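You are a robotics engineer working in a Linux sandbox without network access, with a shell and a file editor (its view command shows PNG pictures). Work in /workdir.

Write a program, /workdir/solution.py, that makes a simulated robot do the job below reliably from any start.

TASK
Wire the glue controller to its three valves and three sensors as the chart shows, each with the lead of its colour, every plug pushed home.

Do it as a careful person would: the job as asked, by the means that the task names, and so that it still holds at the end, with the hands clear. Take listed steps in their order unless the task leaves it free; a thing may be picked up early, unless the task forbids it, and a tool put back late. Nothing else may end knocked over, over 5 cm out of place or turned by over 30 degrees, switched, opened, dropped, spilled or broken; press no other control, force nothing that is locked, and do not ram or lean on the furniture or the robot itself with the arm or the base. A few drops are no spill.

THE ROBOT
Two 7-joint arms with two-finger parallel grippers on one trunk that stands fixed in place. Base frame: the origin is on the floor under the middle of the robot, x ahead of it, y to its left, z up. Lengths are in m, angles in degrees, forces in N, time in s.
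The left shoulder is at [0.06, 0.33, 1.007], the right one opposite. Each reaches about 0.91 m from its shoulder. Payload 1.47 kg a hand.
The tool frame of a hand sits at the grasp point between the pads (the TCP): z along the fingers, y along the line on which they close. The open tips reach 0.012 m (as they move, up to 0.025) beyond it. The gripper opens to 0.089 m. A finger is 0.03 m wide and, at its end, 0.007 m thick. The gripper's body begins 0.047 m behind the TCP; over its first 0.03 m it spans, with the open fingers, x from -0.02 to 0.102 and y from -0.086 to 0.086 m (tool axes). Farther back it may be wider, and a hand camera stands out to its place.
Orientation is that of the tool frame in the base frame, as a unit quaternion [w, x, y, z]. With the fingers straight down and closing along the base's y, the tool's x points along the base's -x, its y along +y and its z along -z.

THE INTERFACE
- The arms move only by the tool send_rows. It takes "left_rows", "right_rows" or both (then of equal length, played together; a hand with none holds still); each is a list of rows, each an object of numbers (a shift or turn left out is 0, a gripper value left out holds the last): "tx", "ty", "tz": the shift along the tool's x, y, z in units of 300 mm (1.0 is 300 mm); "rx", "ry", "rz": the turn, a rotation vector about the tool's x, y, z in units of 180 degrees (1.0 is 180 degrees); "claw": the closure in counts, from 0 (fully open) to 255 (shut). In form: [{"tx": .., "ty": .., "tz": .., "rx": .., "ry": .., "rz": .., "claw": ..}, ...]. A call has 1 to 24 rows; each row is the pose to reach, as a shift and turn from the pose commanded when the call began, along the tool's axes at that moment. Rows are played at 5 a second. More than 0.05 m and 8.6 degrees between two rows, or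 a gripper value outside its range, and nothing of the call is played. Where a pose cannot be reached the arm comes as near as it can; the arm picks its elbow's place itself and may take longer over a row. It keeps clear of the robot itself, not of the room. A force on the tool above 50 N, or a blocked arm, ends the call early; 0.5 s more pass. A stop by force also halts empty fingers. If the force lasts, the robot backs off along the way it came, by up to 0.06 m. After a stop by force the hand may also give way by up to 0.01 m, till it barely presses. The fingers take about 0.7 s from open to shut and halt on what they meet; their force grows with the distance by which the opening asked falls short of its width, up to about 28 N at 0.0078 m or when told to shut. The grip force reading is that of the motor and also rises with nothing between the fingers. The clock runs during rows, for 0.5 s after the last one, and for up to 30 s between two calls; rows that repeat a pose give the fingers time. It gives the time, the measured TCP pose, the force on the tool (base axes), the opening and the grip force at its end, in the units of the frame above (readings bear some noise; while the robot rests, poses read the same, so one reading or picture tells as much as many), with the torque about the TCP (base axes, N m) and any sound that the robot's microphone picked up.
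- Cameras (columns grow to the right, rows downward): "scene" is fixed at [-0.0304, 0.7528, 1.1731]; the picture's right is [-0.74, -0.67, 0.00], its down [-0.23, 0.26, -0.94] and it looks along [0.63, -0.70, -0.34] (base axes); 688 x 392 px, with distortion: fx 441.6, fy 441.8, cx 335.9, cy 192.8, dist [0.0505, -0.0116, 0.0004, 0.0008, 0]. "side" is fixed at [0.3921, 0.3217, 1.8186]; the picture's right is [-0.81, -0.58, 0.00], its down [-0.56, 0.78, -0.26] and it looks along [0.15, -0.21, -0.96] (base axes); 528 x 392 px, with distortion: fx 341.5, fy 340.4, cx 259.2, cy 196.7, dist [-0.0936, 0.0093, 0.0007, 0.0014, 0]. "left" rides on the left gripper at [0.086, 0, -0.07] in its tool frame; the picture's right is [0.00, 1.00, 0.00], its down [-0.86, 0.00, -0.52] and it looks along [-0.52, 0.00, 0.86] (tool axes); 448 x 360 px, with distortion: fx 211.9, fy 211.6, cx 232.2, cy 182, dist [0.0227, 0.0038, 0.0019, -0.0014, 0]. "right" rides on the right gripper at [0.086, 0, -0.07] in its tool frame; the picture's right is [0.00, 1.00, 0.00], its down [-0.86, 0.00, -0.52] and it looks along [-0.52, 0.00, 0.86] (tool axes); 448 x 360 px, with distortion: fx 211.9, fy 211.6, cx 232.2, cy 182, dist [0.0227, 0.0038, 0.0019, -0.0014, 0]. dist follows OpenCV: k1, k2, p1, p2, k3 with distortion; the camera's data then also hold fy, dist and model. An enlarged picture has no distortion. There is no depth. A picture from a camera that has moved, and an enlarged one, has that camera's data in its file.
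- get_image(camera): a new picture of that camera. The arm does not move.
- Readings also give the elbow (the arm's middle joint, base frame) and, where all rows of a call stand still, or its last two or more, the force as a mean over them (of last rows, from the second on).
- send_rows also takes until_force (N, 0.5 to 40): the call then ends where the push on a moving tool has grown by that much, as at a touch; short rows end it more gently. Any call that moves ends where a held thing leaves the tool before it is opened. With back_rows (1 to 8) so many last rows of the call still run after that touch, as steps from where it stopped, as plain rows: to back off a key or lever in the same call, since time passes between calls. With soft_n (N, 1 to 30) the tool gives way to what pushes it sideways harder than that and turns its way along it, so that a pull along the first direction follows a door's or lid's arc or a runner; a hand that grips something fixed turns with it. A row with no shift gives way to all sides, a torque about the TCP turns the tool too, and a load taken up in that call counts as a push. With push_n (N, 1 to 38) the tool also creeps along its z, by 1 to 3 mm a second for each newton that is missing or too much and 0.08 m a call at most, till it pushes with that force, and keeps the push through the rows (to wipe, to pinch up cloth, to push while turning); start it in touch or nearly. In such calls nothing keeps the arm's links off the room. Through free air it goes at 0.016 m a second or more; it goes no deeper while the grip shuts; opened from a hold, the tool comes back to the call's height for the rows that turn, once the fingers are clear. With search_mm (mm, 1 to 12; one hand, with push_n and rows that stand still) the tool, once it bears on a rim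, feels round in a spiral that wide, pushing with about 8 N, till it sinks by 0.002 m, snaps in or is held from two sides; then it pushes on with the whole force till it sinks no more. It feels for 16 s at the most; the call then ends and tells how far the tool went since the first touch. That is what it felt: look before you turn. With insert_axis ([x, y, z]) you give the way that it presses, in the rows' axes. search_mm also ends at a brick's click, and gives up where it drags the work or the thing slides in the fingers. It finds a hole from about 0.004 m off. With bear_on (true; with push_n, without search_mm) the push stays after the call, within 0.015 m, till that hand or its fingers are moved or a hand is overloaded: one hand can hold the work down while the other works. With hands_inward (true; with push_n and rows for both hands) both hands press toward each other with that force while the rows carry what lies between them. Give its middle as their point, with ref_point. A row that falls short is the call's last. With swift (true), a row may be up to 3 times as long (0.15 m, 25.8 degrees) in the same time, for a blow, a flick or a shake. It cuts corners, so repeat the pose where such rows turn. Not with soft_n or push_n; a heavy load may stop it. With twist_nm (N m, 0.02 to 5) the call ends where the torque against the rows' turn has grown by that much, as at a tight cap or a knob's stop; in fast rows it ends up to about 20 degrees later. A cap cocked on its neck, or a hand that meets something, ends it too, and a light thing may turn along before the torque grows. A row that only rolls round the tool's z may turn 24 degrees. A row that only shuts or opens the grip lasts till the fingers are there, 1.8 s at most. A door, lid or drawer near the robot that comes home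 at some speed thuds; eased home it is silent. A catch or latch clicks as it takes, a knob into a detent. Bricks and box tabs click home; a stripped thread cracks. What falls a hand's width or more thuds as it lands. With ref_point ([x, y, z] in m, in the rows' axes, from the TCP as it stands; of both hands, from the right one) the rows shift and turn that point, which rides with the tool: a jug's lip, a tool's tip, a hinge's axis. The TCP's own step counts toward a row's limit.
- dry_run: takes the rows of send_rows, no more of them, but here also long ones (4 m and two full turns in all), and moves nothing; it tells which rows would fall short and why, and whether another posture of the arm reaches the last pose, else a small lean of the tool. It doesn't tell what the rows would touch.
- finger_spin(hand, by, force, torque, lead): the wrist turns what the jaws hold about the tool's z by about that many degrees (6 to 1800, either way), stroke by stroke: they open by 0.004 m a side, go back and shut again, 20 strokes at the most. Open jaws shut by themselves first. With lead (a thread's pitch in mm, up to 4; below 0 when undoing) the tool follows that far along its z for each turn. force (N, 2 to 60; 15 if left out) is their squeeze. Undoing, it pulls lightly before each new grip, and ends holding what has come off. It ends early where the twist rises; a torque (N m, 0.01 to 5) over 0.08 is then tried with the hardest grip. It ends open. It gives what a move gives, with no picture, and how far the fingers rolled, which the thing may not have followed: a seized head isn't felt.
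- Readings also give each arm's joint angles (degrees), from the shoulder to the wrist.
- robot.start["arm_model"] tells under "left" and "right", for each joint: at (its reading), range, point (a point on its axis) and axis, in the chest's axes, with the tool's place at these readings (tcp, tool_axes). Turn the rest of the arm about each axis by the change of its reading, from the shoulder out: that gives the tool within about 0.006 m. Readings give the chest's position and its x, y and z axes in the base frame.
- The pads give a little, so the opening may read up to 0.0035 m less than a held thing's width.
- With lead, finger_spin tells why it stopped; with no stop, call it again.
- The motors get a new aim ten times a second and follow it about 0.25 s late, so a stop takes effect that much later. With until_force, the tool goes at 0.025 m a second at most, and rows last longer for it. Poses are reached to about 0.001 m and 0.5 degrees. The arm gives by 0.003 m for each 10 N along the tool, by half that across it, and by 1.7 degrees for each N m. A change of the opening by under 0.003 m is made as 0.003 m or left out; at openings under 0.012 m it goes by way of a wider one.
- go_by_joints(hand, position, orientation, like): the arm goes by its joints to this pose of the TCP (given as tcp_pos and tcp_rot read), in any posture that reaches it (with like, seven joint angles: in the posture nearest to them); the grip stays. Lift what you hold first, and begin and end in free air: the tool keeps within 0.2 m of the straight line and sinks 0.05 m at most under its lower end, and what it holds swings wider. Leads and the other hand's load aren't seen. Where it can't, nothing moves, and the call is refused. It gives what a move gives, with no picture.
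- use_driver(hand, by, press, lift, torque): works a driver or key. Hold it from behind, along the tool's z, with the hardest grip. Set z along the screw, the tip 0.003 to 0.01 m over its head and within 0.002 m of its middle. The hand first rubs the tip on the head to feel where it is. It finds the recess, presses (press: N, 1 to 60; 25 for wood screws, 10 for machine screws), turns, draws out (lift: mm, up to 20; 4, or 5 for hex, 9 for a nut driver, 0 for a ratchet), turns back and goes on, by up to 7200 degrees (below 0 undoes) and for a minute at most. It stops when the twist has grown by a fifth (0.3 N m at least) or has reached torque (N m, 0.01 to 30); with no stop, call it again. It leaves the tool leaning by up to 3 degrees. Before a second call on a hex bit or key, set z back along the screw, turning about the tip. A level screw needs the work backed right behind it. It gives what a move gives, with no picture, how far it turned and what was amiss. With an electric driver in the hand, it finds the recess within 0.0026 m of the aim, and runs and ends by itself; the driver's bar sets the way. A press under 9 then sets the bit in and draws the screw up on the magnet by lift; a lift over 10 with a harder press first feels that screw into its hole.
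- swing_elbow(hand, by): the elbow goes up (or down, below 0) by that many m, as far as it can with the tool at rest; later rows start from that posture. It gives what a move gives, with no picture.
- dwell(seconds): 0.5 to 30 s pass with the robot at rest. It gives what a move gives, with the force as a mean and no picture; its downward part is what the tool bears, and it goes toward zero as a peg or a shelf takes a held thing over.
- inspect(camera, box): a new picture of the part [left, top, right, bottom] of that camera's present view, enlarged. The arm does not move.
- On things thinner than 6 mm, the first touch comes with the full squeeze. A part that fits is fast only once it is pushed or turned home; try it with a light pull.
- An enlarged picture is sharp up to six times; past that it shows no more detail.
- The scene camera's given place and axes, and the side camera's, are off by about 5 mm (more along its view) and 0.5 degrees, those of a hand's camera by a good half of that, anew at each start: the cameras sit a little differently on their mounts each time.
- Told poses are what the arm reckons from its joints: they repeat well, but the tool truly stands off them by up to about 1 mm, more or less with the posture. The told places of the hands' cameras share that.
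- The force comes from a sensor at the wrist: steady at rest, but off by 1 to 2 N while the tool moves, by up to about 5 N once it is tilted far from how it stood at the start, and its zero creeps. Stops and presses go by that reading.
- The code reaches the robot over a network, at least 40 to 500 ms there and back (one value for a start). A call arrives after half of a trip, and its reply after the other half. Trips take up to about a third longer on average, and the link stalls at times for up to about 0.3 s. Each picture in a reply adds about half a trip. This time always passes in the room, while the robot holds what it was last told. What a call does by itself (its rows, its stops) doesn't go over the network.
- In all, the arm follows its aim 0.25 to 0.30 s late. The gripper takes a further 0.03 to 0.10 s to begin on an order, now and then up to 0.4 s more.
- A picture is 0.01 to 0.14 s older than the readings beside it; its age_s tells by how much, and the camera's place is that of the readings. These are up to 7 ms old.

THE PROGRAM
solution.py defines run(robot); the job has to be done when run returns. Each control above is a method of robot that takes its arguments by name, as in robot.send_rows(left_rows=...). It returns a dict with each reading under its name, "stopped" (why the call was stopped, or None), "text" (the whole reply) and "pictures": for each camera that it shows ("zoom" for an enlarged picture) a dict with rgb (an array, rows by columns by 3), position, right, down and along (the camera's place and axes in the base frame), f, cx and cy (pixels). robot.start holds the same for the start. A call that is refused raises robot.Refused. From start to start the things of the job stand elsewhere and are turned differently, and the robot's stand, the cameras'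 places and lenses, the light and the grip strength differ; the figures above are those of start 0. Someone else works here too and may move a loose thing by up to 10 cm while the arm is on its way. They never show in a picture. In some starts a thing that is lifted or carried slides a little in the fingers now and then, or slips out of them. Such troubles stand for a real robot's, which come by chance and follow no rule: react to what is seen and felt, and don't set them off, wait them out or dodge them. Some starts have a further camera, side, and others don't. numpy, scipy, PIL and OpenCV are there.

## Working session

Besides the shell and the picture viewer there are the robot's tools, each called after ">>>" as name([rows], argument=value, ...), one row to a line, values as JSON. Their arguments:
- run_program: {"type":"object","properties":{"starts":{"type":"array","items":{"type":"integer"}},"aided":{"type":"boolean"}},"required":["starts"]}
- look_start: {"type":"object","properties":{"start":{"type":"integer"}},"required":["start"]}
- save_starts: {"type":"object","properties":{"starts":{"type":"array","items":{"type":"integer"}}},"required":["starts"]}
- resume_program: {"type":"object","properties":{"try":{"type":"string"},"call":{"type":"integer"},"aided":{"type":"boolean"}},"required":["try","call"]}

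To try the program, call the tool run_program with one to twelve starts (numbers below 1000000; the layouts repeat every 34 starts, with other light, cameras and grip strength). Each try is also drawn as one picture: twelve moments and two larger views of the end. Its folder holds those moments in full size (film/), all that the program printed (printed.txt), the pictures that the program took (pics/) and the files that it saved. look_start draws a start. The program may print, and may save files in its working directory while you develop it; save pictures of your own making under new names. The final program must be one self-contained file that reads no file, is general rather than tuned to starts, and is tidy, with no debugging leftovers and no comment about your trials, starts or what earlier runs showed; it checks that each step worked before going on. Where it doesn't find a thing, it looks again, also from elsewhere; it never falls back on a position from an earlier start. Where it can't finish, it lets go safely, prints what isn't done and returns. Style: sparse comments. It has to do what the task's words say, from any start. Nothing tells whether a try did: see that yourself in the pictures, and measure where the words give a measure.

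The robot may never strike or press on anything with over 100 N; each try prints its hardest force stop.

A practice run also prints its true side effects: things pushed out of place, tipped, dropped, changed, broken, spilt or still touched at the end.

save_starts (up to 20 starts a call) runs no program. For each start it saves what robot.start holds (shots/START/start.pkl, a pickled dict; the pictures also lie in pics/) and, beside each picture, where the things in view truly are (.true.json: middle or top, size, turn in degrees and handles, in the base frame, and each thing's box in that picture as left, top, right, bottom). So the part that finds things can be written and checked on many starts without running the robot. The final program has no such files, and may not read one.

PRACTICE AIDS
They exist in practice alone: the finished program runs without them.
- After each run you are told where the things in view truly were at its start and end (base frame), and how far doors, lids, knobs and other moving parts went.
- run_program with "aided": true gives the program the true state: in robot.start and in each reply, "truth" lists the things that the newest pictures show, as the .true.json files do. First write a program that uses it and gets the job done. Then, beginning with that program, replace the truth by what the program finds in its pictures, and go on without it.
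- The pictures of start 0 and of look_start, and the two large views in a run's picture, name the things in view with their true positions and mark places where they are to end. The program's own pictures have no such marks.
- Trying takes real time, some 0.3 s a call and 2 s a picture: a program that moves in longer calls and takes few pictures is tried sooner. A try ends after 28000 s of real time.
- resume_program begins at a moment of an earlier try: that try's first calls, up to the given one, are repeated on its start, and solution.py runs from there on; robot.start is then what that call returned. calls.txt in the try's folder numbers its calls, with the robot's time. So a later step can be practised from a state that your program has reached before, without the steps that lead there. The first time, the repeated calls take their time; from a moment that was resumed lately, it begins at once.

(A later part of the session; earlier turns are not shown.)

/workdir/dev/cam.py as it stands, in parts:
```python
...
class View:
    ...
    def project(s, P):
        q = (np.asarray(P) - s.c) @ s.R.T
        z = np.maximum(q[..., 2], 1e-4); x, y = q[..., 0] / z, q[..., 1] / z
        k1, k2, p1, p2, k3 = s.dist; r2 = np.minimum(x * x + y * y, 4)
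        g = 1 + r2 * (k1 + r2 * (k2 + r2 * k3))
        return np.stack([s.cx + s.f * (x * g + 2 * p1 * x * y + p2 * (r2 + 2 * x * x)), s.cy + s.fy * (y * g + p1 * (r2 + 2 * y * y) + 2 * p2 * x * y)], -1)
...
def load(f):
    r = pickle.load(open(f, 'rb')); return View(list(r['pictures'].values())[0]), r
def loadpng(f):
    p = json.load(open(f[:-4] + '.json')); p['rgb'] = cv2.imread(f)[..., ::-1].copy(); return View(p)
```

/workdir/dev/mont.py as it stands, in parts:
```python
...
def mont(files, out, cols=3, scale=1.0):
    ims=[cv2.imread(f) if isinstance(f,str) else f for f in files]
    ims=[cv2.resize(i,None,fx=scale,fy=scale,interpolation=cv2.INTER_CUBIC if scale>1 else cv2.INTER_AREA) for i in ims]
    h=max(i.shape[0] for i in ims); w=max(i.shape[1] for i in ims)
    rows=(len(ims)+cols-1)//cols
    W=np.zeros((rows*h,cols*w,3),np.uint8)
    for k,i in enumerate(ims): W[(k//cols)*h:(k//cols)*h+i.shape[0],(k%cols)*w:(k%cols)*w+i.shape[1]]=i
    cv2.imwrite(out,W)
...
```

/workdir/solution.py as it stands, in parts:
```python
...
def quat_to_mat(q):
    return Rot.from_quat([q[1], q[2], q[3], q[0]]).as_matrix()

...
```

View /tmp/m0.png

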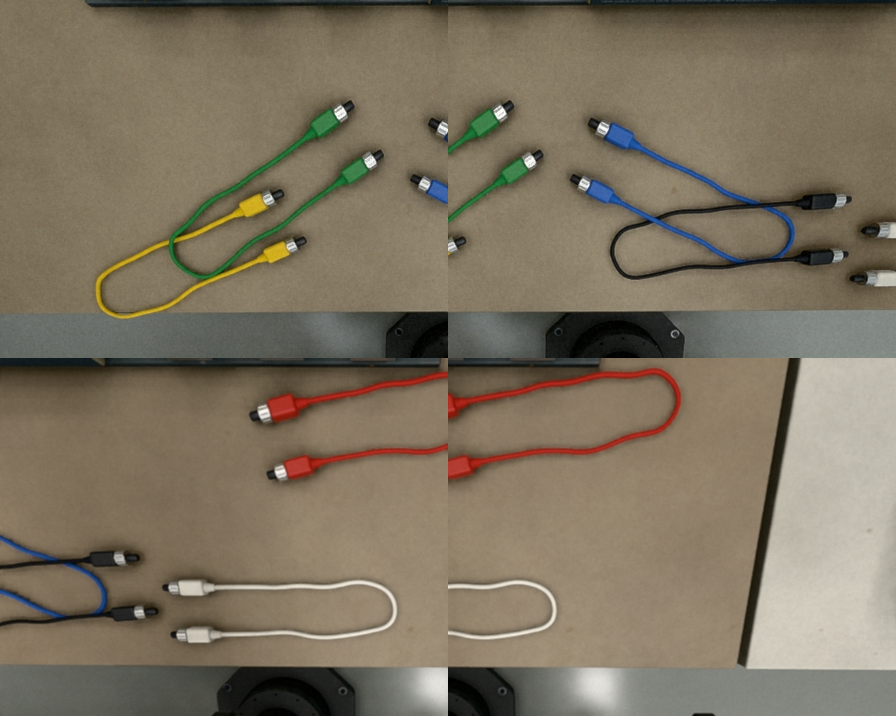

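View /tmp/m1.png

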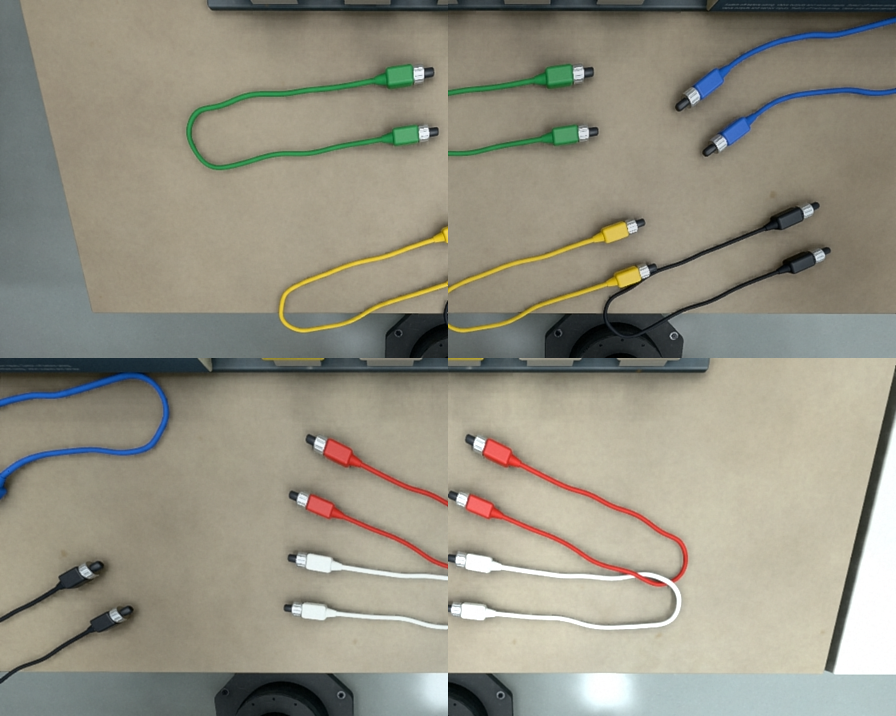

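View /tmp/m.png

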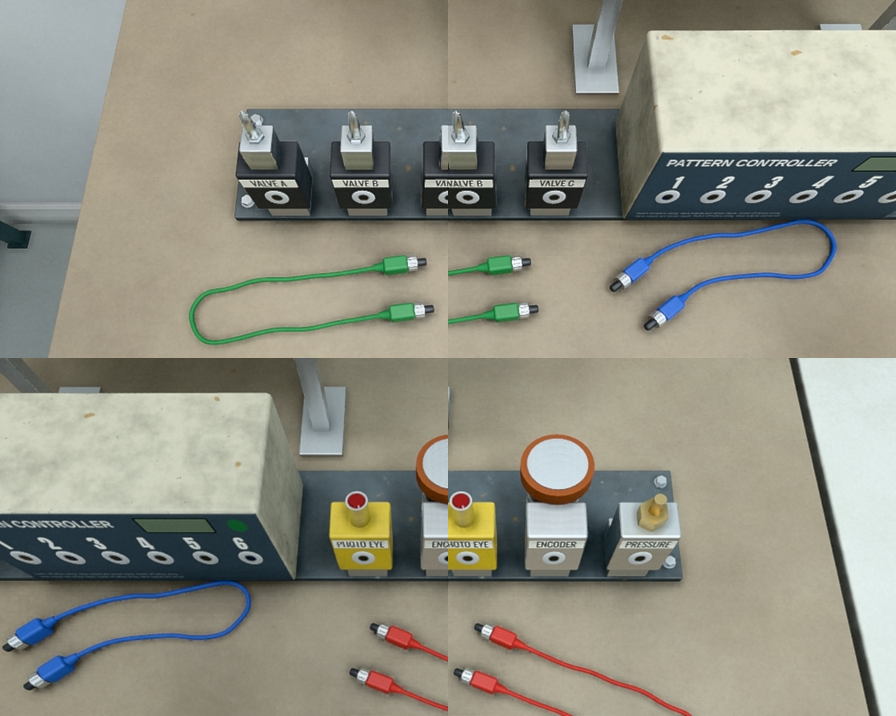

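```bash
cd /workdir; cat > /tmp/v2.py <<'E'
import sys; sys.path.insert(0,'dev')
from cam import *; from mont import mont
d=sys.argv[1]
ims=[]
for n in sys.argv[2].split(','):
    v,r=load(f'{d}/{n}.pkl'); ims.append(v.rgb[...,::-1].copy()); print(n,v.rgb.shape,v.f,v.cx,v.cy,v.c)
mont(ims,'/tmp/m.png',int(sys.argv[3]),float(sys.argv[4]))
E
python3 /tmp/v2.py runs/009_start0 ga,gb,gc,gd,g0,g1,g2,g3,g4 3 1.0;  sed -n '/def run/,$p' runs/009_start0/solution.py
```

```text
ga (360, 448, 3) 211.9 232.2 182.0 [0.5913 0.2001 0.9314]
gb (360, 448, 3) 211.9 232.2 182.0 [0.5909 0.2002 0.8713]
gc (358, 448, 3) 637.0 224.4 36.1 [0.5907 0.2005 0.8721]
gd (358, 448, 3) 637.0 224.4 36.1 [0.5907 0.2    0.9321]
g0 (360, 448, 3) 211.9 232.2 182.0 [0.6401 0.1235 0.9117]
g1 (358, 448, 3) 543.2 224.2 184.5 [0.6402 0.1235 0.9119]
g2 (360, 448, 3) 211.9 232.2 182.0 [0.6737 0.1236 0.9117]
g3 (360, 448, 3) 211.9 232.2 182.0 [0.6924 0.1232 0.9122]
g4 (389, 688, 3) 1076.2 538.8 152.5 [-0.0304  0.7528  1.1731]
def run(robot):
    e = Ex(robot)
    e.move(left=[0.48, 0.25, 0.98, 0, 30, 0], right=[0.48, -0.3, 0.98, 0, 30, 0])
    e.shot('left', 'f0'); e.shot('right', 'f1')
    for c, hd, y, roll, tag in (((0.581, 0.175), 66, 0.090, -15, 'g'), ((0.529, 0.193), 62, 0.278, 0, 'h')):
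        e.move(left=grasp(c, hd, 0.06), claw=170)
        e.shot('left', tag + 'a')
        e.move(left=grasp(c, hd), step=0.015)
        e.shot('left', tag + 'b')
        e.move(left=grasp(c, hd), claw=255)
        e.shot('left', tag + 'c', [180, 170, 284, 290])
        e.move(left=grasp(c, hd, 0.06), step=0.02)
        e.shot('left', tag + 'd', [180, 170, 284, 290])
        insert(e, y, roll, tag)
    e.move(left=[0.48, 0.25, 0.98, 0, 30, 0])
    e.shot('left', 'f2')
    e.shot('scene', 'f3', [120, 140, 460, 330])
```

View /tmp/m.png

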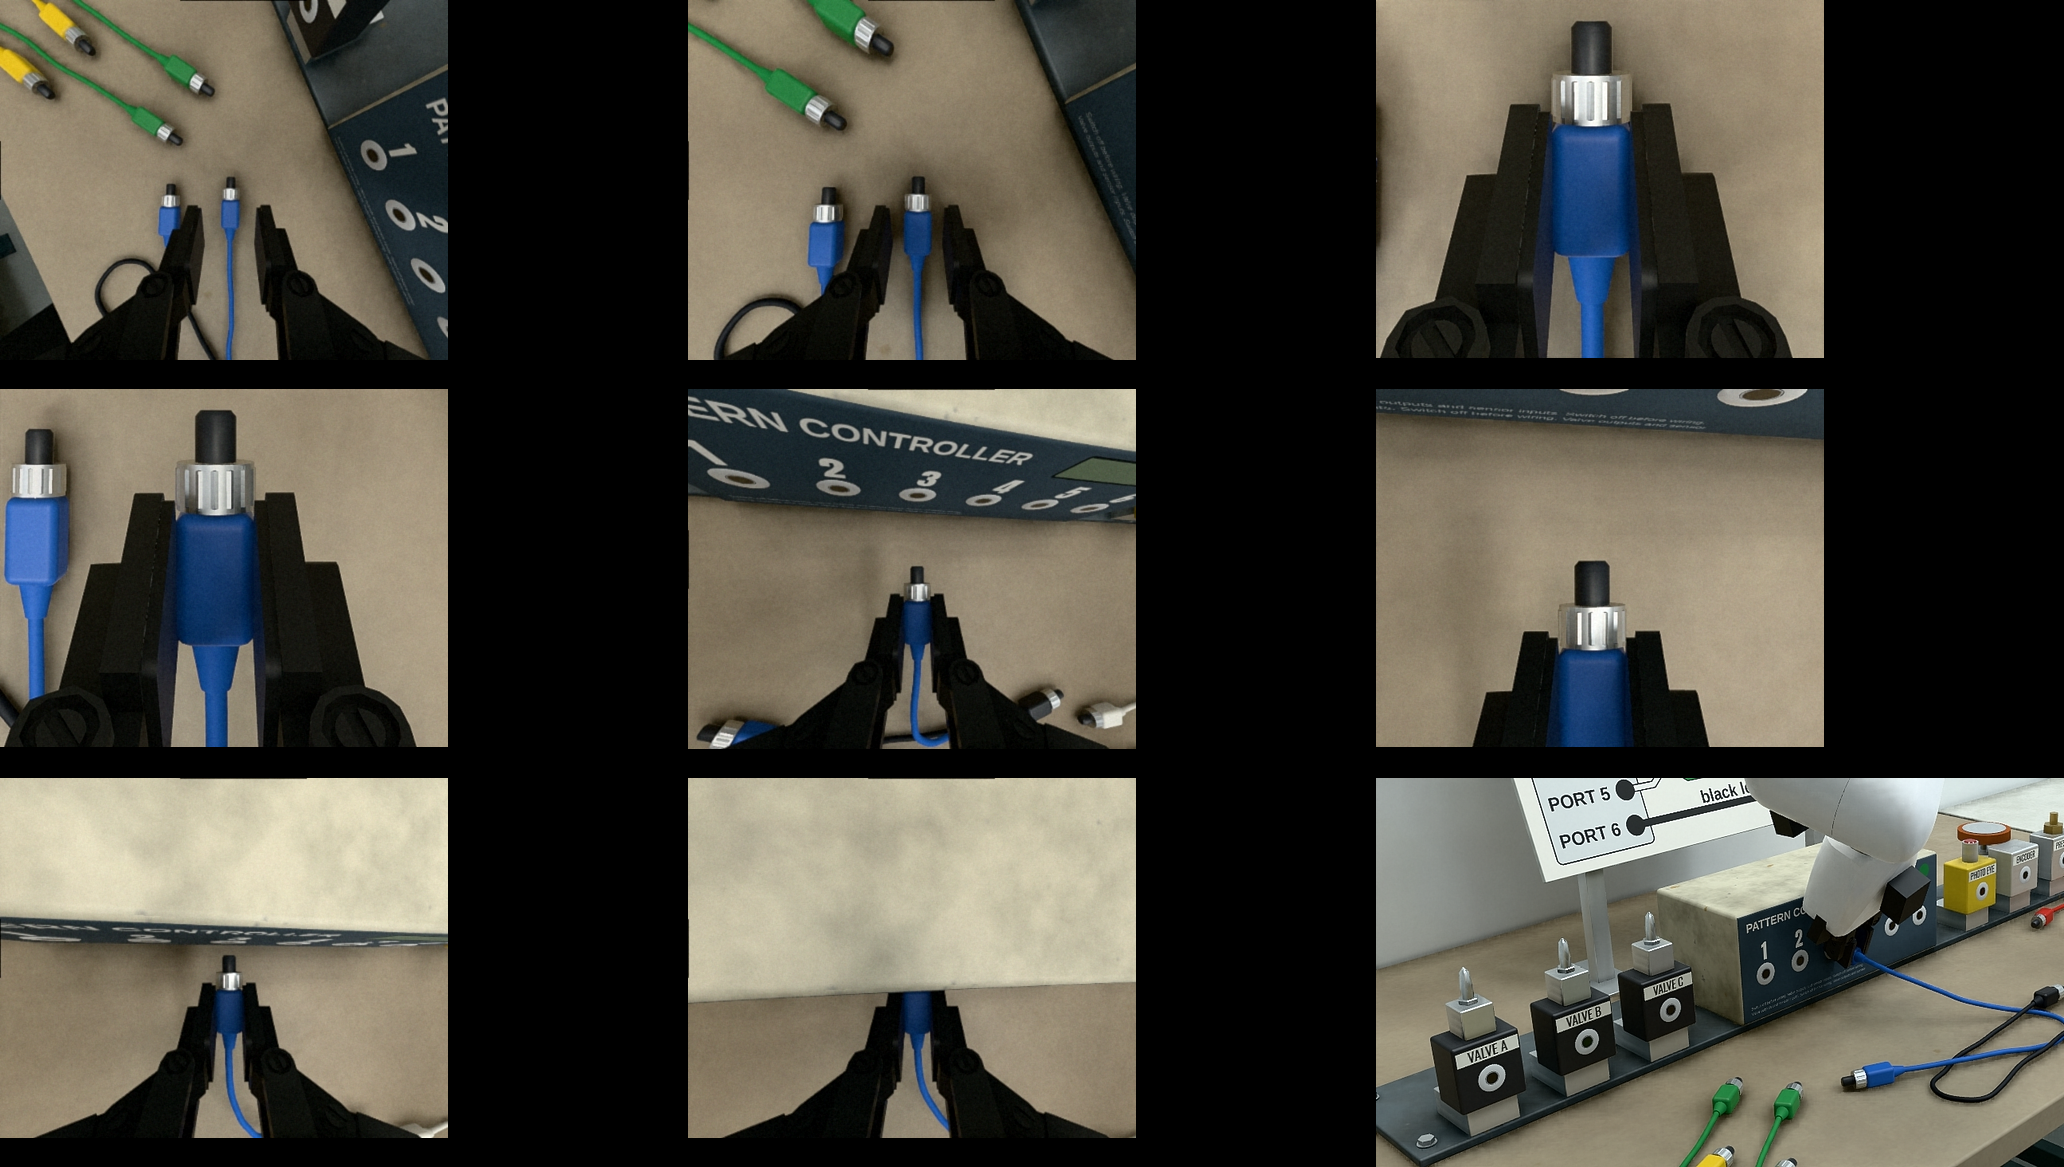

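```bash
cd /workdir; cat > dev/rig.py <<'E'
import numpy as np, cv2
from scipy.optimize import least_squares
SOCKETS = {'valve A': .369, 'valve B': .289, 'valve C': .209, 'port 1': .105, 'port 2': .063, 'port 3': .021,
           'port 4': -.021, 'port 5': -.063, 'port 6': -.105, 'photo eye': -.209, 'encoder': -.289, 'pressure': -.369}
def warp(view, img, origin, du, dv, size):
    K = np.array([[view.f, 0, view.cx], [0, view.fy, view.cy], [0, 0, 1.]])
    H = K @ view.R @ np.c_[du, dv, np.asarray(origin) - view.c]
    return cv2.warpPerspective(img, H, size, flags=cv2.INTER_LINEAR | cv2.WARP_INVERSE_MAP, borderValue=np.nan)
def gray(view):
    return view.rgb.astype(np.float32).mean(2)
def socket_map(view, z, lo, step, size):
    g = gray(view)
    def at(r, a):
        return warp(view, g, [lo[0], lo[1] + r * np.cos(a), z + r * np.sin(a)], [step, 0, 0], [0, step, 0], size)
    ring = np.min([at(.0072, a) for a in np.arange(8) * np.pi / 4], 0)
    hole = np.mean([at(.0015, a) for a in np.arange(3) * 2 * np.pi / 3], 0)
    return np.nan_to_num((ring - hole) / (ring + hole + 20)).clip(0, 1)
def locate_socket(view, p, yaw, reach=.006):
    step = .00025; n = int((reach + .009) / step)
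    side = np.array([-np.sin(yaw), np.cos(yaw), 0]); up = np.array([0, 0, 1.])
    o = p - n * step * (side + up)
    patch = warp(view, gray(view), o, side * step, up * step, (2 * n + 1, 2 * n + 1))
    if np.isnan(patch).any(): return None, 0
    r = np.hypot(*np.mgrid[-32:33, -32:33]) * step
    tpl = np.clip((r - .0045) / .002, -.5, .5).astype(np.float32)
    m = (r <= .008).astype(np.float32)
    t = (tpl - tpl[m > 0].mean()) * m; t /= np.linalg.norm(t)
    num = cv2.matchTemplate(patch, t, cv2.TM_CCORR)
    s1 = cv2.matchTemplate(patch, m, cv2.TM_CCORR); s2 = cv2.matchTemplate(patch * patch, m, cv2.TM_CCORR)
    ncc = num / np.sqrt(np.maximum(s2 - s1 * s1 / m.sum(), 0) + 25 * m.sum())
    j, i = np.unravel_index(np.argmax(ncc), ncc.shape)
    return o + step * ((i + 32) * side + (j + 32) * up), float(ncc[j, i])
def find_rig(views, z=.792):
    lo, step, size = (.45, -.7), .0015, (330, 930)
    score = np.max([socket_map(v, z, lo, step, size) for v in views], 0)
    wide = cv2.dilate(np.minimum(score, .35), np.ones((7, 7), np.uint8))
    best = (0,)
    for yaw in np.radians(np.arange(-12, 12.1, .5)):
        tot = sum(np.roll(wide, (-round(v * np.cos(yaw) / step), round(v * np.sin(yaw) / step)), (0, 1)) for v in SOCKETS.values())
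        tot = cv2.blur(tot, (3, 3))
        j, i = np.unravel_index(np.argmax(tot), tot.shape)
        best = max(best, (float(tot[j, i]), lo[0] + i * step, lo[1] + j * step, yaw))
    return best, score
E
cat > /tmp/t.py <<'E'
import sys,time; sys.path.insert(0,'dev')
from cam import *; from rig import *
for s in (0,3,4,6,9,13,14,17,19,20,21,22):
    V=[load(f'runs/010_start{s}/{n}.pkl')[0] for n in 'rl0 rl1 rr0 rr1'.split()]
    t=time.time(); (sc,x,y,yaw),score=find_rig(V)
    print(s,'score %.2f x %.4f y %.4f yaw %.1f  t %.2f'%(sc,x,y,np.degrees(yaw),time.time()-t))
    for k,v in enumerate(V):
        out=[]
        for n,o in SOCKETS.items():
            p=np.array([x-o*np.sin(yaw),y+o*np.cos(yaw),.792]); q,c=locate_socket(v,p,yaw)
            if q is not None: out.append('%s(%.1f,%.1f|%.2f)'%(n[0]+n[-1],(q-p)[1]*1e3,(q-p)[2]*1e3,c))
        print('    ',k,' '.join(out))
E
python3 /tmp/t.py
```

```text
0 score 3.77 x 0.6810 y 0.0680 yaw 0.5  t 0.18
     0 vA(2.7,6.0|0.98) vB(4.0,5.2|0.98) vC(5.0,4.8|0.98)
     1 p1(4.5,4.0|0.98) p2(4.5,3.8|0.98) p3(4.5,3.5|0.97) p4(4.5,3.0|0.97) p5(4.2,2.8|0.97) p6(4.0,2.2|0.97)
     2 p4(-2.2,2.5|0.28) p5(0.2,3.0|0.28) p6(2.5,7.0|0.28) pe(-7.0,3.8|0.73) er(-6.7,2.5|0.96) pe(-5.7,1.5|0.97)
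     3 pe(-5.7,1.5|0.97)
3 score 3.92 x 0.5805 y -0.0775 yaw 0.5  t 0.17
     0 vA(7.0,0.2|0.42) vB(-4.7,-4.0|0.43)
     1 vB(2.2,7.0|0.57) vC(5.2,7.0|0.96) p1(7.0,3.8|0.95) p2(7.0,2.0|0.89) p3(7.0,0.8|0.83)
     2 p1(-7.0,5.0|0.67) p2(-7.0,4.0|0.91) p3(-6.2,3.2|0.93) p4(-5.2,2.2|0.94) p5(-4.5,1.2|0.94) p6(-3.7,0.2|0.94) pe(-4.7,-2.5|0.95)
     3 pe(-4.7,-2.5|0.95) er(-6.0,-4.5|0.94) pe(-7.0,-6.2|0.87)
4 score 4.20 x 0.6300 y 0.0170 yaw 0.0  t 0.16
     0 vA(1.0,7.0|0.96) vB(2.2,7.0|0.96) vC(3.5,7.0|0.96)
     1 vC(3.8,6.8|0.96) p1(4.2,7.0|0.96) p2(5.0,7.0|0.96) p3(5.8,6.8|0.95) p4(6.5,6.8|0.95) p5(7.0,6.8|0.94) p6(7.0,6.5|0.86)
     2 p3(1.0,-7.0|0.77) p4(1.0,-7.0|0.83) p5(1.0,-7.0|0.88) p6(1.3,-7.0|0.90) pe(0.5,-7.0|0.96) er(0.5,-7.0|0.96)
     3 er(0.5,-6.8|0.96) pe(0.7,-6.5|0.96)
6 score 4.16 x 0.6795 y -0.0310 yaw 0.5  t 0.15
     0 vA(2.5,2.0|0.98) vB(4.0,1.5|0.98)
     1 vB(4.2,1.2|0.98) vC(5.5,0.5|0.98) p1(5.7,0.0|0.98) p2(6.0,-0.5|0.98) p3(6.2,-1.0|0.98) p4(6.5,-1.2|0.97) p5(6.5,-1.5|0.97)
     2 p2(2.7,4.0|0.29) p3(-7.0,5.2|0.54) p4(-7.0,4.2|0.92) p5(-6.5,3.2|0.97) p6(-5.2,2.2|0.97) pe(-4.7,0.0|0.97)
     3 er(-4.7,-2.0|0.98) pe(-6.0,-4.0|0.97)
9 score 4.20 x 0.6315 y 0.0185 yaw 0.0  t 0.16
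     0 vA(-2.8,6.0|0.97) vB(0.0,6.2|0.97) vC(3.0,6.2|0.98)
     1 vC(3.0,6.5|0.98) p1(6.0,6.8|0.98) p2(7.0,6.8|0.96) p3(7.0,7.0|0.66) p4(-3.5,7.0|0.29) p5(-2.0,6.2|0.28) p6(-0.3,7.0|0.28)
     2 p3(6.3,-4.5|0.94) p4(5.5,-4.5|0.93) p5(4.8,-4.5|0.94) p6(4.3,-4.2|0.94) pe(1.8,-3.8|0.97) er(0.7,-3.5|0.97)
     3 er(0.7,-3.5|0.98) pe(-0.3,-3.2|0.96)
13 score 4.20 x 0.6810 y -0.0340 yaw 0.5  t 0.16
     0 vA(2.5,6.5|0.98) vB(4.2,5.2|0.98)
     1 vB(4.2,5.2|0.98) vC(5.5,4.2|0.98) p1(5.5,2.5|0.98) p2(5.5,2.0|0.98) p3(5.5,1.2|0.97) p4(5.5,0.8|0.97) p5(5.2,0.0|0.96)
     2 p2(-1.5,4.0|0.97) p3(0.0,3.2|0.97) p4(1.2,2.2|0.97) p5(2.2,1.5|0.97) p6(3.0,0.8|0.98) pe(2.7,-1.2|0.98)
     3 pe(2.7,-1.2|0.98) er(2.5,-2.8|0.98) pe(1.0,-4.5|0.98)
14 score 4.20 x 0.6810 y -0.0835 yaw 0.5  t 0.14
     0 vA(2.0,7.0|0.96) vB(3.5,5.8|0.98)
     1 vB(3.5,5.8|0.98) vC(4.2,3.8|0.98) p1(3.2,1.5|0.97) p2(2.7,0.2|0.97) p3(2.0,-0.8|0.96) p4(1.0,-1.5|0.96)
     2 p1(-1.0,6.2|0.95) p2(-0.0,5.8|0.95) p3(1.0,5.0|0.95) p4(1.7,4.8|0.95) p5(2.5,4.2|0.96) p6(3.0,3.8|0.96) pe(2.7,2.2|0.96)
     3 pe(2.7,2.2|0.96) er(2.7,1.2|0.96) pe(2.5,0.2|0.96)
17 score 4.20 x 0.6825 y -0.1375 yaw 0.5  t 0.15
     0 vA(4.2,4.0|0.98)
     1 vA(4.5,4.5|0.98) vB(6.0,4.0|0.98) vC(7.0,3.8|0.98) p1(6.7,3.2|0.97) p2(7.0,3.0|0.97)
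     2 p1(4.5,1.5|0.97) p2(4.5,1.2|0.97) p3(4.7,0.8|0.98) p4(4.5,0.5|0.98) p5(4.5,0.0|0.98) p6(4.0,-0.5|0.98)
     3 p6(4.2,-0.5|0.98) pe(1.7,-1.5|0.98) er(0.0,-2.0|0.98) pe(-2.0,-2.8|0.97)
19 score 4.20 x 0.6780 y -0.0790 yaw 1.0  t 0.14
     0 vA(-0.2,7.0|0.96) vB(4.0,4.5|0.98)
     1 vB(3.0,5.5|0.98) vC(5.7,2.5|0.98) p1(6.2,-1.5|0.98) p2(6.0,-3.2|0.97) p3(5.5,-5.0|0.97) p4(4.5,-6.8|0.96)
     2 p1(-4.7,6.5|0.97) p2(-3.2,5.5|0.97) p3(-1.7,4.5|0.97) p4(-0.5,3.5|0.97) p5(0.2,2.5|0.97) p6(0.7,1.5|0.97) pe(-0.2,-1.2|0.97)
     3 pe(-0.2,-1.5|0.98) er(-1.5,-3.5|0.97) pe(-4.0,-5.8|0.97)
20 score 3.62 x 0.5805 y 0.0680 yaw 0.5  t 0.16
     0 vA(-7.0,7.0|0.48) vB(-4.2,6.8|0.96) vC(-1.2,4.2|0.96)
     1 p1(-0.2,0.5|0.95) p2(-0.2,-0.8|0.95) p3(-0.5,-2.0|0.94) p4(-1.0,-3.2|0.94) p5(-2.2,-4.5|0.94) p6(-3.5,-6.0|0.94)
     2 p5(5.5,7.0|0.28) p6(-7.0,7.0|0.75) pe(-2.0,4.8|0.94) er(1.0,2.0|0.95)
     3 pe(2.7,-1.0|0.95)
21 score 3.50 x 0.5820 y -0.0805 yaw 0.5  t 0.15
     0 vA(-7.0,-1.8|0.37) vB(2.2,7.0|0.63)
     1 vB(2.2,7.0|0.60) vC(5.0,6.8|0.94) p1(5.7,2.8|0.92) p2(5.5,1.5|0.92) p3(5.2,-0.2|0.90)
     2 p1(-5.0,7.0|0.47) p2(-3.5,7.0|0.75) p3(-2.2,7.0|0.91) p4(-1.0,6.5|0.94) p5(-0.2,5.5|0.94) p6(0.2,4.5|0.94) pe(-0.7,1.8|0.94)
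     3 pe(-0.7,1.8|0.95) er(-1.7,-0.2|0.95) pe(-4.0,-2.2|0.94)
22 score 4.20 x 0.6345 y -0.1285 yaw 0.0  t 0.15
     0 vA(0.0,-2.0|0.96)
     1 vA(-1.5,-2.8|0.96) vB(-3.5,-3.0|0.96) vC(-5.8,-3.2|0.96) p1(-7.0,-3.5|0.52) p2(3.8,6.2|0.29)
     2 p1(5.5,1.0|0.96) p2(4.3,1.8|0.96) p3(3.3,2.2|0.96) p4(2.5,2.8|0.96) p5(1.7,3.2|0.97) p6(1.2,3.8|0.97)
     3 pe(-0.5,4.5|0.97) er(-0.5,5.8|0.97) pe(0.2,6.8|0.97)
```

```bash
cd /workdir; cat > /tmp/t.py <<'E'
import sys,time,pickle; sys.path.insert(0,'dev')
from cam import *; from base import quat_to_mat; from mont import mont
ims=[]
for s in range(0,36,3):
    d=pickle.load(open(f'shots/{s}/start.pkl','rb'))
    for h in ('left','right'):
        v=View(d['pictures'][h]); R=quat_to_mat(d[h+'_tcp_rot']); p=np.array(d[h+'_tcp_pos'])
        print(s,h,(R.T@(v.c-p)).round(4),(v.R@R).round(3)[2],v.f,v.cx,v.cy,v.rgb.shape,v.dist)
        if s<9: ims.append(v.rgb[...,::-1].copy())
mont(ims,'/tmp/m.png',3,1.0)
print(d.keys()); print(d['pictures']['left'].keys())
E
python3 /tmp/t.py; grep -l dry_run runs/*/solution.py; grep -h -i "dry\|fall short\|falls short" runs/00*/printed.txt | head -5 | cut -c1-600
```

```text
0 left [ 0.0872  0.0005 -0.0679] [-0.516  0.     0.856] 211.9 232.2 182.0 (360, 448, 3) [ 0.0227  0.0038  0.0019 -0.0014  0.    ]
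0 right [ 0.0867 -0.0011 -0.0702] [-0.516 -0.     0.857] 211.9 232.2 182.0 (360, 448, 3) [ 0.0227  0.0038  0.0019 -0.0014  0.    ]
3 left [ 0.0857 -0.0008 -0.0683] [-0.517 -0.     0.856] 211.9 232.2 182.0 (360, 448, 3) [ 0.0227  0.0038  0.0019 -0.0014  0.    ]
3 right [ 0.0853  0.0009 -0.0703] [-0.517 -0.001  0.856] 211.9 232.2 182.0 (360, 448, 3) [ 0.0227  0.0038  0.0019 -0.0014  0.    ]
6 left [ 0.0874  0.0007 -0.0678] [-0.517 -0.002  0.856] 211.9 232.2 182.0 (360, 448, 3) [ 0.0227  0.0038  0.0019 -0.0014  0.    ]
6 right [ 0.0862 -0.0014 -0.0702] [-0.518 -0.001  0.855] 211.9 232.2 182.0 (360, 448, 3) [ 0.0227  0.0038  0.0019 -0.0014  0.    ]
9 left [ 0.086   0.0014 -0.0672] [-0.518 -0.     0.855] 211.9 232.2 182.0 (360, 448, 3) [ 0.0227  0.0038  0.0019 -0.0014  0.    ]
9 right [ 0.0878 -0.0003 -0.0701] [-0.518 -0.001  0.856] 211.9 232.2 182.0 (360, 448, 3) [ 0.0227  0.0038  0.0019 -0.0014  0.    ]
12 left [ 0.0857  0.0013 -0.0678] [-0.518  0.     0.856] 211.9 232.2 182.0 (360, 448, 3) [ 0.0227  0.0038  0.0019 -0.0014  0.    ]
12 right [ 0.0875 -0.0002 -0.0702] [-0.518  0.001  0.856] 211.9 232.2 182.0 (360, 448, 3) [ 0.0227  0.0038  0.0019 -0.0014  0.    ]
15 left [ 0.0855 -0.0005 -0.068 ] [-0.516 -0.001  0.856] 211.9 232.2 182.0 (360, 448, 3) [ 0.0227  0.0038  0.0019 -0.0014  0.    ]
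15 right [ 0.0862  0.0011 -0.0704] [-0.516  0.     0.857] 211.9 232.2 182.0 (360, 448, 3) [ 0.0227  0.0038  0.0019 -0.0014  0.    ]
18 left [ 0.0852  0.0002 -0.0676] [-0.518  0.001  0.855] 211.9 232.2 182.0 (360, 448, 3) [ 0.0227  0.0038  0.0019 -0.0014  0.    ]
18 right [ 0.0873  0.0009 -0.0702] [-0.516  0.001  0.856] 211.9 232.2 182.0 (360, 448, 3) [ 0.0227  0.0038  0.0019 -0.0014  0.    ]
21 left [ 0.0857 -0.0006 -0.0681] [-0.517 -0.     0.856] 211.9 232.2 182.0 (360, 448, 3) [ 0.0227  0.0038  0.0019 -0.0014  0.    ]
21 right [ 0.086   0.0011 -0.0703] [-0.516 -0.001  0.856] 211.9 232.2 182.0 (360, 448, 3) [ 0.0227  0.0038  0.0019 -0.0014  0.    ]
24 left [ 0.087  -0.0005 -0.0681] [-0.517 -0.001  0.856] 211.9 232.2 182.0 (360, 448, 3) [ 0.0227  0.0038  0.0019 -0.0014  0.    ]
24 right [ 0.0849 -0.0004 -0.0699] [-0.516 -0.001  0.856] 211.9 232.2 182.0 (360, 448, 3) [ 0.0227  0.0038  0.0019 -0.0014  0.    ]
27 left [ 0.0853 -0.0007 -0.068 ] [-0.516 -0.     0.856] 211.9 232.2 182.0 (360, 448, 3) [ 0.0227  0.0038  0.0019 -0.0014  0.    ]
27 right [ 0.0871  0.0012 -0.0696] [-0.516 -0.     0.857] 211.9 232.2 182.0 (360, 448, 3) [ 0.0227  0.0038  0.0019 -0.0014  0.    ]
30 left [ 0.0851  0.001  -0.0677] [-0.517 -0.002  0.856] 211.9 232.2 182.0 (360, 448, 3) [ 0.0227  0.0038  0.0019 -0.0014  0.    ]
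30 right [ 0.0876  0.0008 -0.0701] [-0.519 -0.002  0.855] 211.9 232.2 182.0 (360, 448, 3) [ 0.0227  0.0038  0.0019 -0.0014  0.    ]
33 left [ 0.085   0.0001 -0.0674] [-0.517 -0.002  0.856] 211.9 232.2 182.0 (360, 448, 3) [ 0.0227  0.0038  0.0019 -0.0014  0.    ]
33 right [ 0.087   0.0013 -0.0703] [-0.516 -0.002  0.856] 211.9 232.2 182.0 (360, 448, 3) [ 0.0227  0.0038  0.0019 -0.0014  0.    ]
dict_keys(['stopped', 'text', 'clock', 'left_tcp_pos', 'left_tcp_rot', 'left_force', 'left_torque', 'left_grip_width', 'left_gripper_force', 'left_joint angles', 'left_elbow', 'right_tcp_pos', 'right_tcp_rot', 'right_force', 'right_torque', 'right_grip_width', 'right_gripper_force', 'right_joint angles', 'right_elbow', 'chest position', 'chest axes', 'pictures', 'arm_model'])
dict_keys(['position', 'right', 'down', 'along', 'f', 'cx', 'cy', 'fy', 'dist', 'model', 'age_s', 'rgb'])
```

View /tmp/m.png

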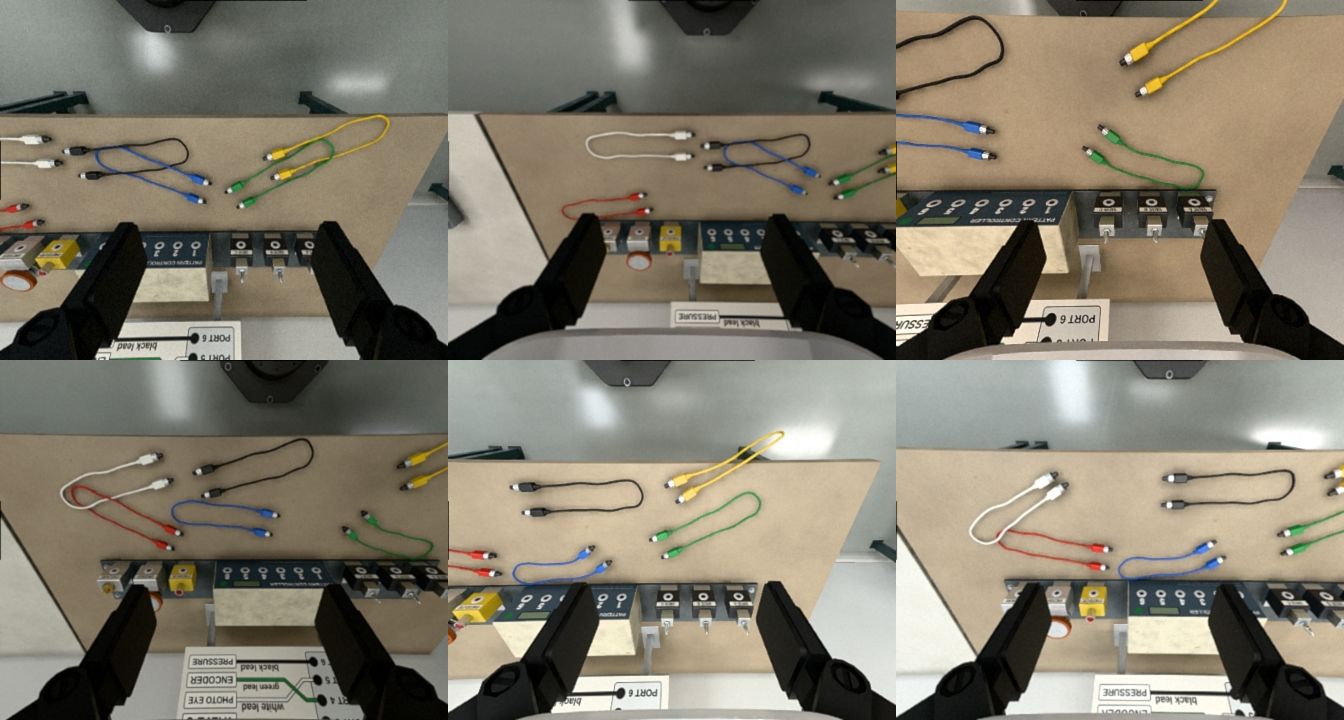

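```bash
cd /workdir; cat > dev/rig.py <<'E'
import numpy as np, cv2, copy
from scipy.optimize import least_squares
from scipy.spatial.transform import Rotation as Rot
SOCKETS = {'valve A': .369, 'valve B': .289, 'valve C': .209, 'port 1': .105, 'port 2': .063, 'port 3': .021,
           'port 4': -.021, 'port 5': -.063, 'port 6': -.105, 'photo eye': -.209, 'encoder': -.289, 'pressure': -.369}
def sample(view, img, pts):
    uv = view.project(pts).astype(np.float32)
    return cv2.remap(img, uv[..., 0], uv[..., 1], cv2.INTER_LINEAR, borderValue=(np.nan,) * 4)
def gray(view):
    return view.rgb.astype(np.float32).mean(2)
def socket_map(view, grid):
    g = gray(view)
    def at(r, a):
        return sample(view, g, grid + [0, r * np.cos(a), r * np.sin(a)])
    ring = np.min([at(.0072, a) for a in np.arange(6) * np.pi / 3], 0)
    hole = at(0, 0)
    return np.nan_to_num((ring - hole) / (ring + hole + 20)).clip(0, .4)
def locate_socket(view, p, yaw, reach=.006):
    step = .00025; n = int((reach + .008) / step)
    side = np.array([-np.sin(yaw), np.cos(yaw), 0]); up = np.array([0, 0, 1.])
    k = np.arange(-n, n + 1) * step
    pts = p + k[None, :, None] * side + k[:, None, None] * up
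    patch = sample(view, gray(view), pts)
    if np.isnan(patch).any(): return None, 0
    r = np.hypot(*np.mgrid[-32:33, -32:33]) * step
    tpl = np.clip((r - .0045) / .002, -.5, .5).astype(np.float32)
    m = (r <= .008).astype(np.float32)
    t = (tpl - tpl[m > 0].mean()) * m; t /= np.linalg.norm(t)
    num = cv2.matchTemplate(patch, t, cv2.TM_CCORR)
    s1 = cv2.matchTemplate(patch, m, cv2.TM_CCORR); s2 = cv2.matchTemplate(patch * patch, m, cv2.TM_CCORR)
    ncc = num / np.sqrt(np.maximum(s2 - s1 * s1 / m.sum(), 0) + 25 * m.sum())
    j, i = np.unravel_index(np.argmax(ncc), ncc.shape)
    if min(i, j) == 0 or max(i, j) == len(ncc) - 1: return None, 0
    return pts[j + 32, i + 32], float(ncc[j, i])
def find_rig(views, z=.792):
    step = .002
    y, x = np.mgrid[-.7:.7:step, .45:.95:step]
    grid = np.dstack([x, y, np.full_like(x, z)])
    score = np.max([socket_map(v, grid) for v in views], 0)
    wide = cv2.GaussianBlur(cv2.dilate(score, np.ones((5, 5), np.uint8)), (0, 0), 2)
    best = (0,)
    for yaw in np.radians(np.arange(-12, 12.1, .5)):
        tot = sum(np.roll(wide, (-round(v * np.cos(yaw) / step), round(v * np.sin(yaw) / step)), (0, 1)) for v in SOCKETS.values())
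        k = np.unravel_index(np.argmax(tot), tot.shape)
        best = max(best, (float(tot[k]), x[k], y[k], yaw))
    return best
def sock(rig, v):
    return np.array([rig[0] - v * np.sin(rig[3]), rig[1] + v * np.cos(rig[3]), rig[2]])
def corrected(view, m):
    v = copy.copy(view); v.c = view.c + view.R.T @ m[:3]; v.R = Rot.from_rotvec(m[3:]).as_matrix() @ view.R; return v
def adjust(views, rig):
    x = np.r_[rig, np.zeros(12)]
    for reach in (.014, .006):
        obs = []
        for h, v in views:
            w = corrected(v, x[4 + 6 * h:10 + 6 * h])
            for o in SOCKETS.values():
                q, c = locate_socket(w, sock(x, o), x[3], reach)
                if c > .85: obs.append((h, v, o, w.project(q), np.linalg.norm(q - w.c)))
        def res(x):
            return np.r_[np.concatenate([(corrected(v, x[4 + 6 * h:10 + 6 * h]).project(sock(x, o)) - uv) / v.f * d / .0007 for h, v, o, uv, d in obs]),
                         x[4:] / np.tile([.003] * 3 + [.005] * 3, 2)]
        sol = least_squares(res, x, loss='soft_l1', x_scale=.003); x = sol.x
    return x, obs, sol
E
cat > /tmp/t.py <<'E'
import sys,time; sys.path.insert(0,'dev')
from cam import *; from rig import *
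np.set_printoptions(suppress=True,linewidth=200)
for s in (0,3,4,6,9,13,14,17,19,20,21,22):
    V=[load(f'runs/010_start{s}/{n}.pkl')[0] for n in 'rl0 rl1 rr0 rr1'.split()]
    S=[loadpng(f'runs/010_start{s}/pics/000_{h}.png') for h in ('left','right')]
    t=time.time(); (sc,x,y,yaw)=find_rig(V)
    X,obs,sol=adjust([(0,V[0]),(0,V[1]),(1,V[2]),(1,V[3]),(0,S[0]),(1,S[1])],np.array([x,y,.792,yaw]))
    C=np.sqrt(np.diag(np.linalg.inv(sol.jac.T@sol.jac)))
    print(s,'score %.2f'%sc,X[:3].round(4),'yaw %.2f'%np.degrees(X[3]),(X[4:]*1e3).round(1),len(obs),[sum(o[1] is v for o in obs) for v in S],'rms %.2f'%(np.sqrt((sol.fun[:-12]**2).mean())*.7),'t %.1f'%(time.time()-t))
print((C*1e3).round(1))
E
python3 /tmp/t.py
```

```text
0 score 3.10 [0.6811 0.0694 0.7885] yaw 0.03 [ 2.   0.7  6.4  0.8 -0.8 -4.8 -5.6  6.4 -3.1 -3.4 -1.2  8.1] 29 [8, 6] rms 0.58 t 1.4
3 score 2.52 [ 0.5821 -0.0805  0.7904] yaw 0.10 [ 2.3  0.1 -2.4 -0.2 -8.4  2.7 -1.  -0.   2.5 -1.2  1.4  0.3] 36 [9, 10] rms 0.22 t 1.3
4 score 3.46 [0.6313 0.0207 0.7904] yaw -0.10 [-0.2  1.3  3.6  0.6  0.2 -1.  -0.8 -3.  -4.3  2.1  6.4 -2.3] 34 [8, 8] rms 0.27 t 1.4
6 score 3.33 [ 0.682  -0.031   0.7895] yaw 0.22 [ 2.7 -0.5 -0.6 -2.4 -2.2 -2.5 -1.3  1.2  0.6 -5.1  1.7 11. ] 35 [8, 8] rms 0.90 t 1.3
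9 score 3.93 [0.6316 0.0197 0.788 ] yaw -0.03 [ 1.8  5.4 -2.5 -1.6  1.7 -2.3 -0.5  0.5  3.6 -3.  -3.1 -1.5] 36 [9, 9] rms 0.72 t 1.3
13 score 3.97 [ 0.6807 -0.0296  0.7915] yaw 0.46 [-0.3  2.   0.3  1.9 -2.7  5.7 -0.5  2.   0.3 -7.4 -1.7 12. ] 35 [9, 8] rms 0.40 t 1.3
14 score 3.86 [ 0.6808 -0.0802  0.793 ] yaw 0.20 [-0.2  2.4  0.1 -3.2 -0.9  5.7  0.6  2.2  0.4 -2.1 -0.3  4.3] 34 [9, 7] rms 0.44 t 1.3
17 score 3.79 [ 0.6805 -0.1312  0.7907] yaw 0.22 [-2.1  5.8 -2.3 -5.   5.1 -2.6 -3.1  1.3  4.6 -0.6 -1.3  1.9] 32 [8, 8] rms 1.02 t 1.3
19 score 3.83 [ 0.6812 -0.0808  0.7866] yaw 0.05 [ 4.1  1.2 -3.1 -4.6  0.6  4.1  1.7  2.   6.4 -5.  -3.3  1. ] 37 [10, 9] rms 0.80 t 1.4
20 score 3.42 [0.583  0.0701 0.7858] yaw -0.09 [ -1.8  -1.2   3.9  -1.2   3.1  -0.7  -4.5   3.1  -3.3  -1.3 -16.4   3.1] 32 [11, 6] rms 0.60 t 1.3
21 score 2.88 [ 0.5821 -0.08    0.7924] yaw -0.06 [ 0.5  0.1 -3.2 -0.  -3.2  1.2 -0.3  1.8  4.2  0.4  1.4 -1. ] 25 [0, 8] rms 0.18 t 1.2
22 score 3.49 [ 0.6288 -0.131   0.797 ] yaw 0.19 [ 1.7  2.7 -0.4 -0.2  3.9  3.3  1.   3.9  1.   0.6 -4.9 -2.2] 26 [3, 8] rms 0.99 t 1.2
[1.  0.3 2.2 1.4 1.8 1.8 2.4 4.6 5.1 2.4 1.1 1.7 2.4 3.7 2.2 1.4]
```

```bash
cd /workdir; cat > /tmp/t.py <<'E'
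import sys,time; sys.path.insert(0,'dev')
from cam import *; from rig import *
np.set_printoptions(suppress=True,linewidth=200)
for s in (17,22,6):
    V=[load(f'runs/010_start{s}/{n}.pkl')[0] for n in 'rl0 rl1 rr0 rr1'.split()]
    S=[loadpng(f'runs/010_start{s}/pics/000_{h}.png') for h in ('left','right')]
    t=time.time(); (sc,x,y,yaw)=find_rig(V)
    X,obs,sol=adjust([(0,V[0]),(0,V[1]),(1,V[2]),(1,V[3]),(0,S[0]),(1,S[1])],np.array([x,y,.792,yaw]))
    r=sol.fun[:-12].reshape(-1,2)*.7
    for k,v in enumerate(V+S):
        print(s,k,' '.join('%.3f:(%.1f,%.1f)'%(o[2],*e) for o,e in zip(obs,r) if o[1] is v))
E
python3 /tmp/t.py
```

```text
17 0 0.369:(2.1,0.2)
17 1 0.369:(2.4,0.5) 0.289:(2.1,0.2) 0.209:(1.8,0.0) 0.105:(0.1,-0.2) 0.063:(0.1,-0.4)
17 2 0.105:(-1.1,-0.4) 0.063:(-0.5,-0.2) 0.021:(-0.2,-0.2) -0.021:(-0.2,-0.2) -0.063:(0.2,0.0) -0.105:(0.1,0.0)
17 3 -0.105:(0.1,0.0) -0.209:(-0.9,0.2) -0.289:(-1.3,0.4) -0.369:(-1.6,0.6)
17 4 0.369:(-2.5,-0.4) 0.289:(-2.6,-0.2) 0.209:(-2.6,-0.2) 0.105:(-1.2,-0.2) 0.063:(-1.3,-0.2) -0.063:(-0.6,0.3) -0.105:(-0.2,0.3) -0.209:(2.0,0.5)
17 5 0.289:(-0.1,0.6) 0.209:(-0.3,0.3) 0.021:(0.9,-0.0) -0.021:(0.7,-0.0) -0.063:(1.0,-0.0) -0.105:(0.8,-0.1) -0.209:(2.0,-0.3) -0.289:(2.1,-0.5)
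22 0 0.369:(1.9,0.7)
22 1 0.369:(0.3,0.3) 0.289:(0.4,0.2) 0.209:(0.8,-0.0) 0.105:(0.1,-0.3) 0.063:(0.1,-0.3)
22 2 0.105:(-0.7,-0.3) 0.063:(-0.4,-0.1) 0.021:(-0.4,-0.1) -0.021:(-0.0,-0.1) -0.063:(0.3,0.0) -0.105:(0.3,0.0)
22 3 -0.209:(-0.5,0.0) -0.289:(-0.4,0.2) -0.369:(-0.4,0.4)
22 4 0.369:(-3.5,-0.0) 0.289:(-3.8,-0.0) 0.209:(-3.9,-0.1)
22 5 0.209:(-0.5,0.2) 0.021:(0.2,-0.2) -0.021:(0.3,0.0) -0.063:(0.3,0.2) -0.105:(0.3,0.0) -0.209:(1.1,0.0) -0.289:(0.9,0.0) -0.369:(0.4,-0.2)
6 0 0.369:(1.0,0.6) 0.289:(1.0,0.4)
6 1 0.289:(1.0,0.3) 0.209:(1.2,0.1) 0.105:(0.1,0.0) 0.063:(0.3,-0.2) 0.021:(0.3,-0.3) -0.021:(0.1,-0.4) -0.063:(-0.1,-0.6)
6 2 0.105:(-0.6,-0.4) 0.063:(0.1,-0.2) 0.021:(-0.2,-0.2) -0.021:(-0.0,-0.1) -0.063:(0.1,0.1) -0.105:(0.1,0.0) -0.209:(-1.3,0.2)
6 3 -0.209:(-1.3,0.2) -0.289:(-1.8,0.3) -0.369:(-2.6,0.6)
6 4 0.369:(-2.4,-0.1) 0.289:(-2.3,-0.1) 0.209:(-2.5,0.0) 0.105:(-1.2,-0.0) 0.063:(-1.3,-0.0) -0.063:(-0.4,-0.1) -0.105:(-0.2,0.1) -0.209:(2.2,0.3)
6 5 0.289:(-0.1,0.4) 0.209:(-0.3,-0.0) 0.021:(1.1,0.1) -0.021:(1.0,-0.1) -0.063:(0.7,-0.0) -0.105:(0.7,-0.2) -0.209:(1.9,-0.2) -0.289:(1.9,-0.3)
```

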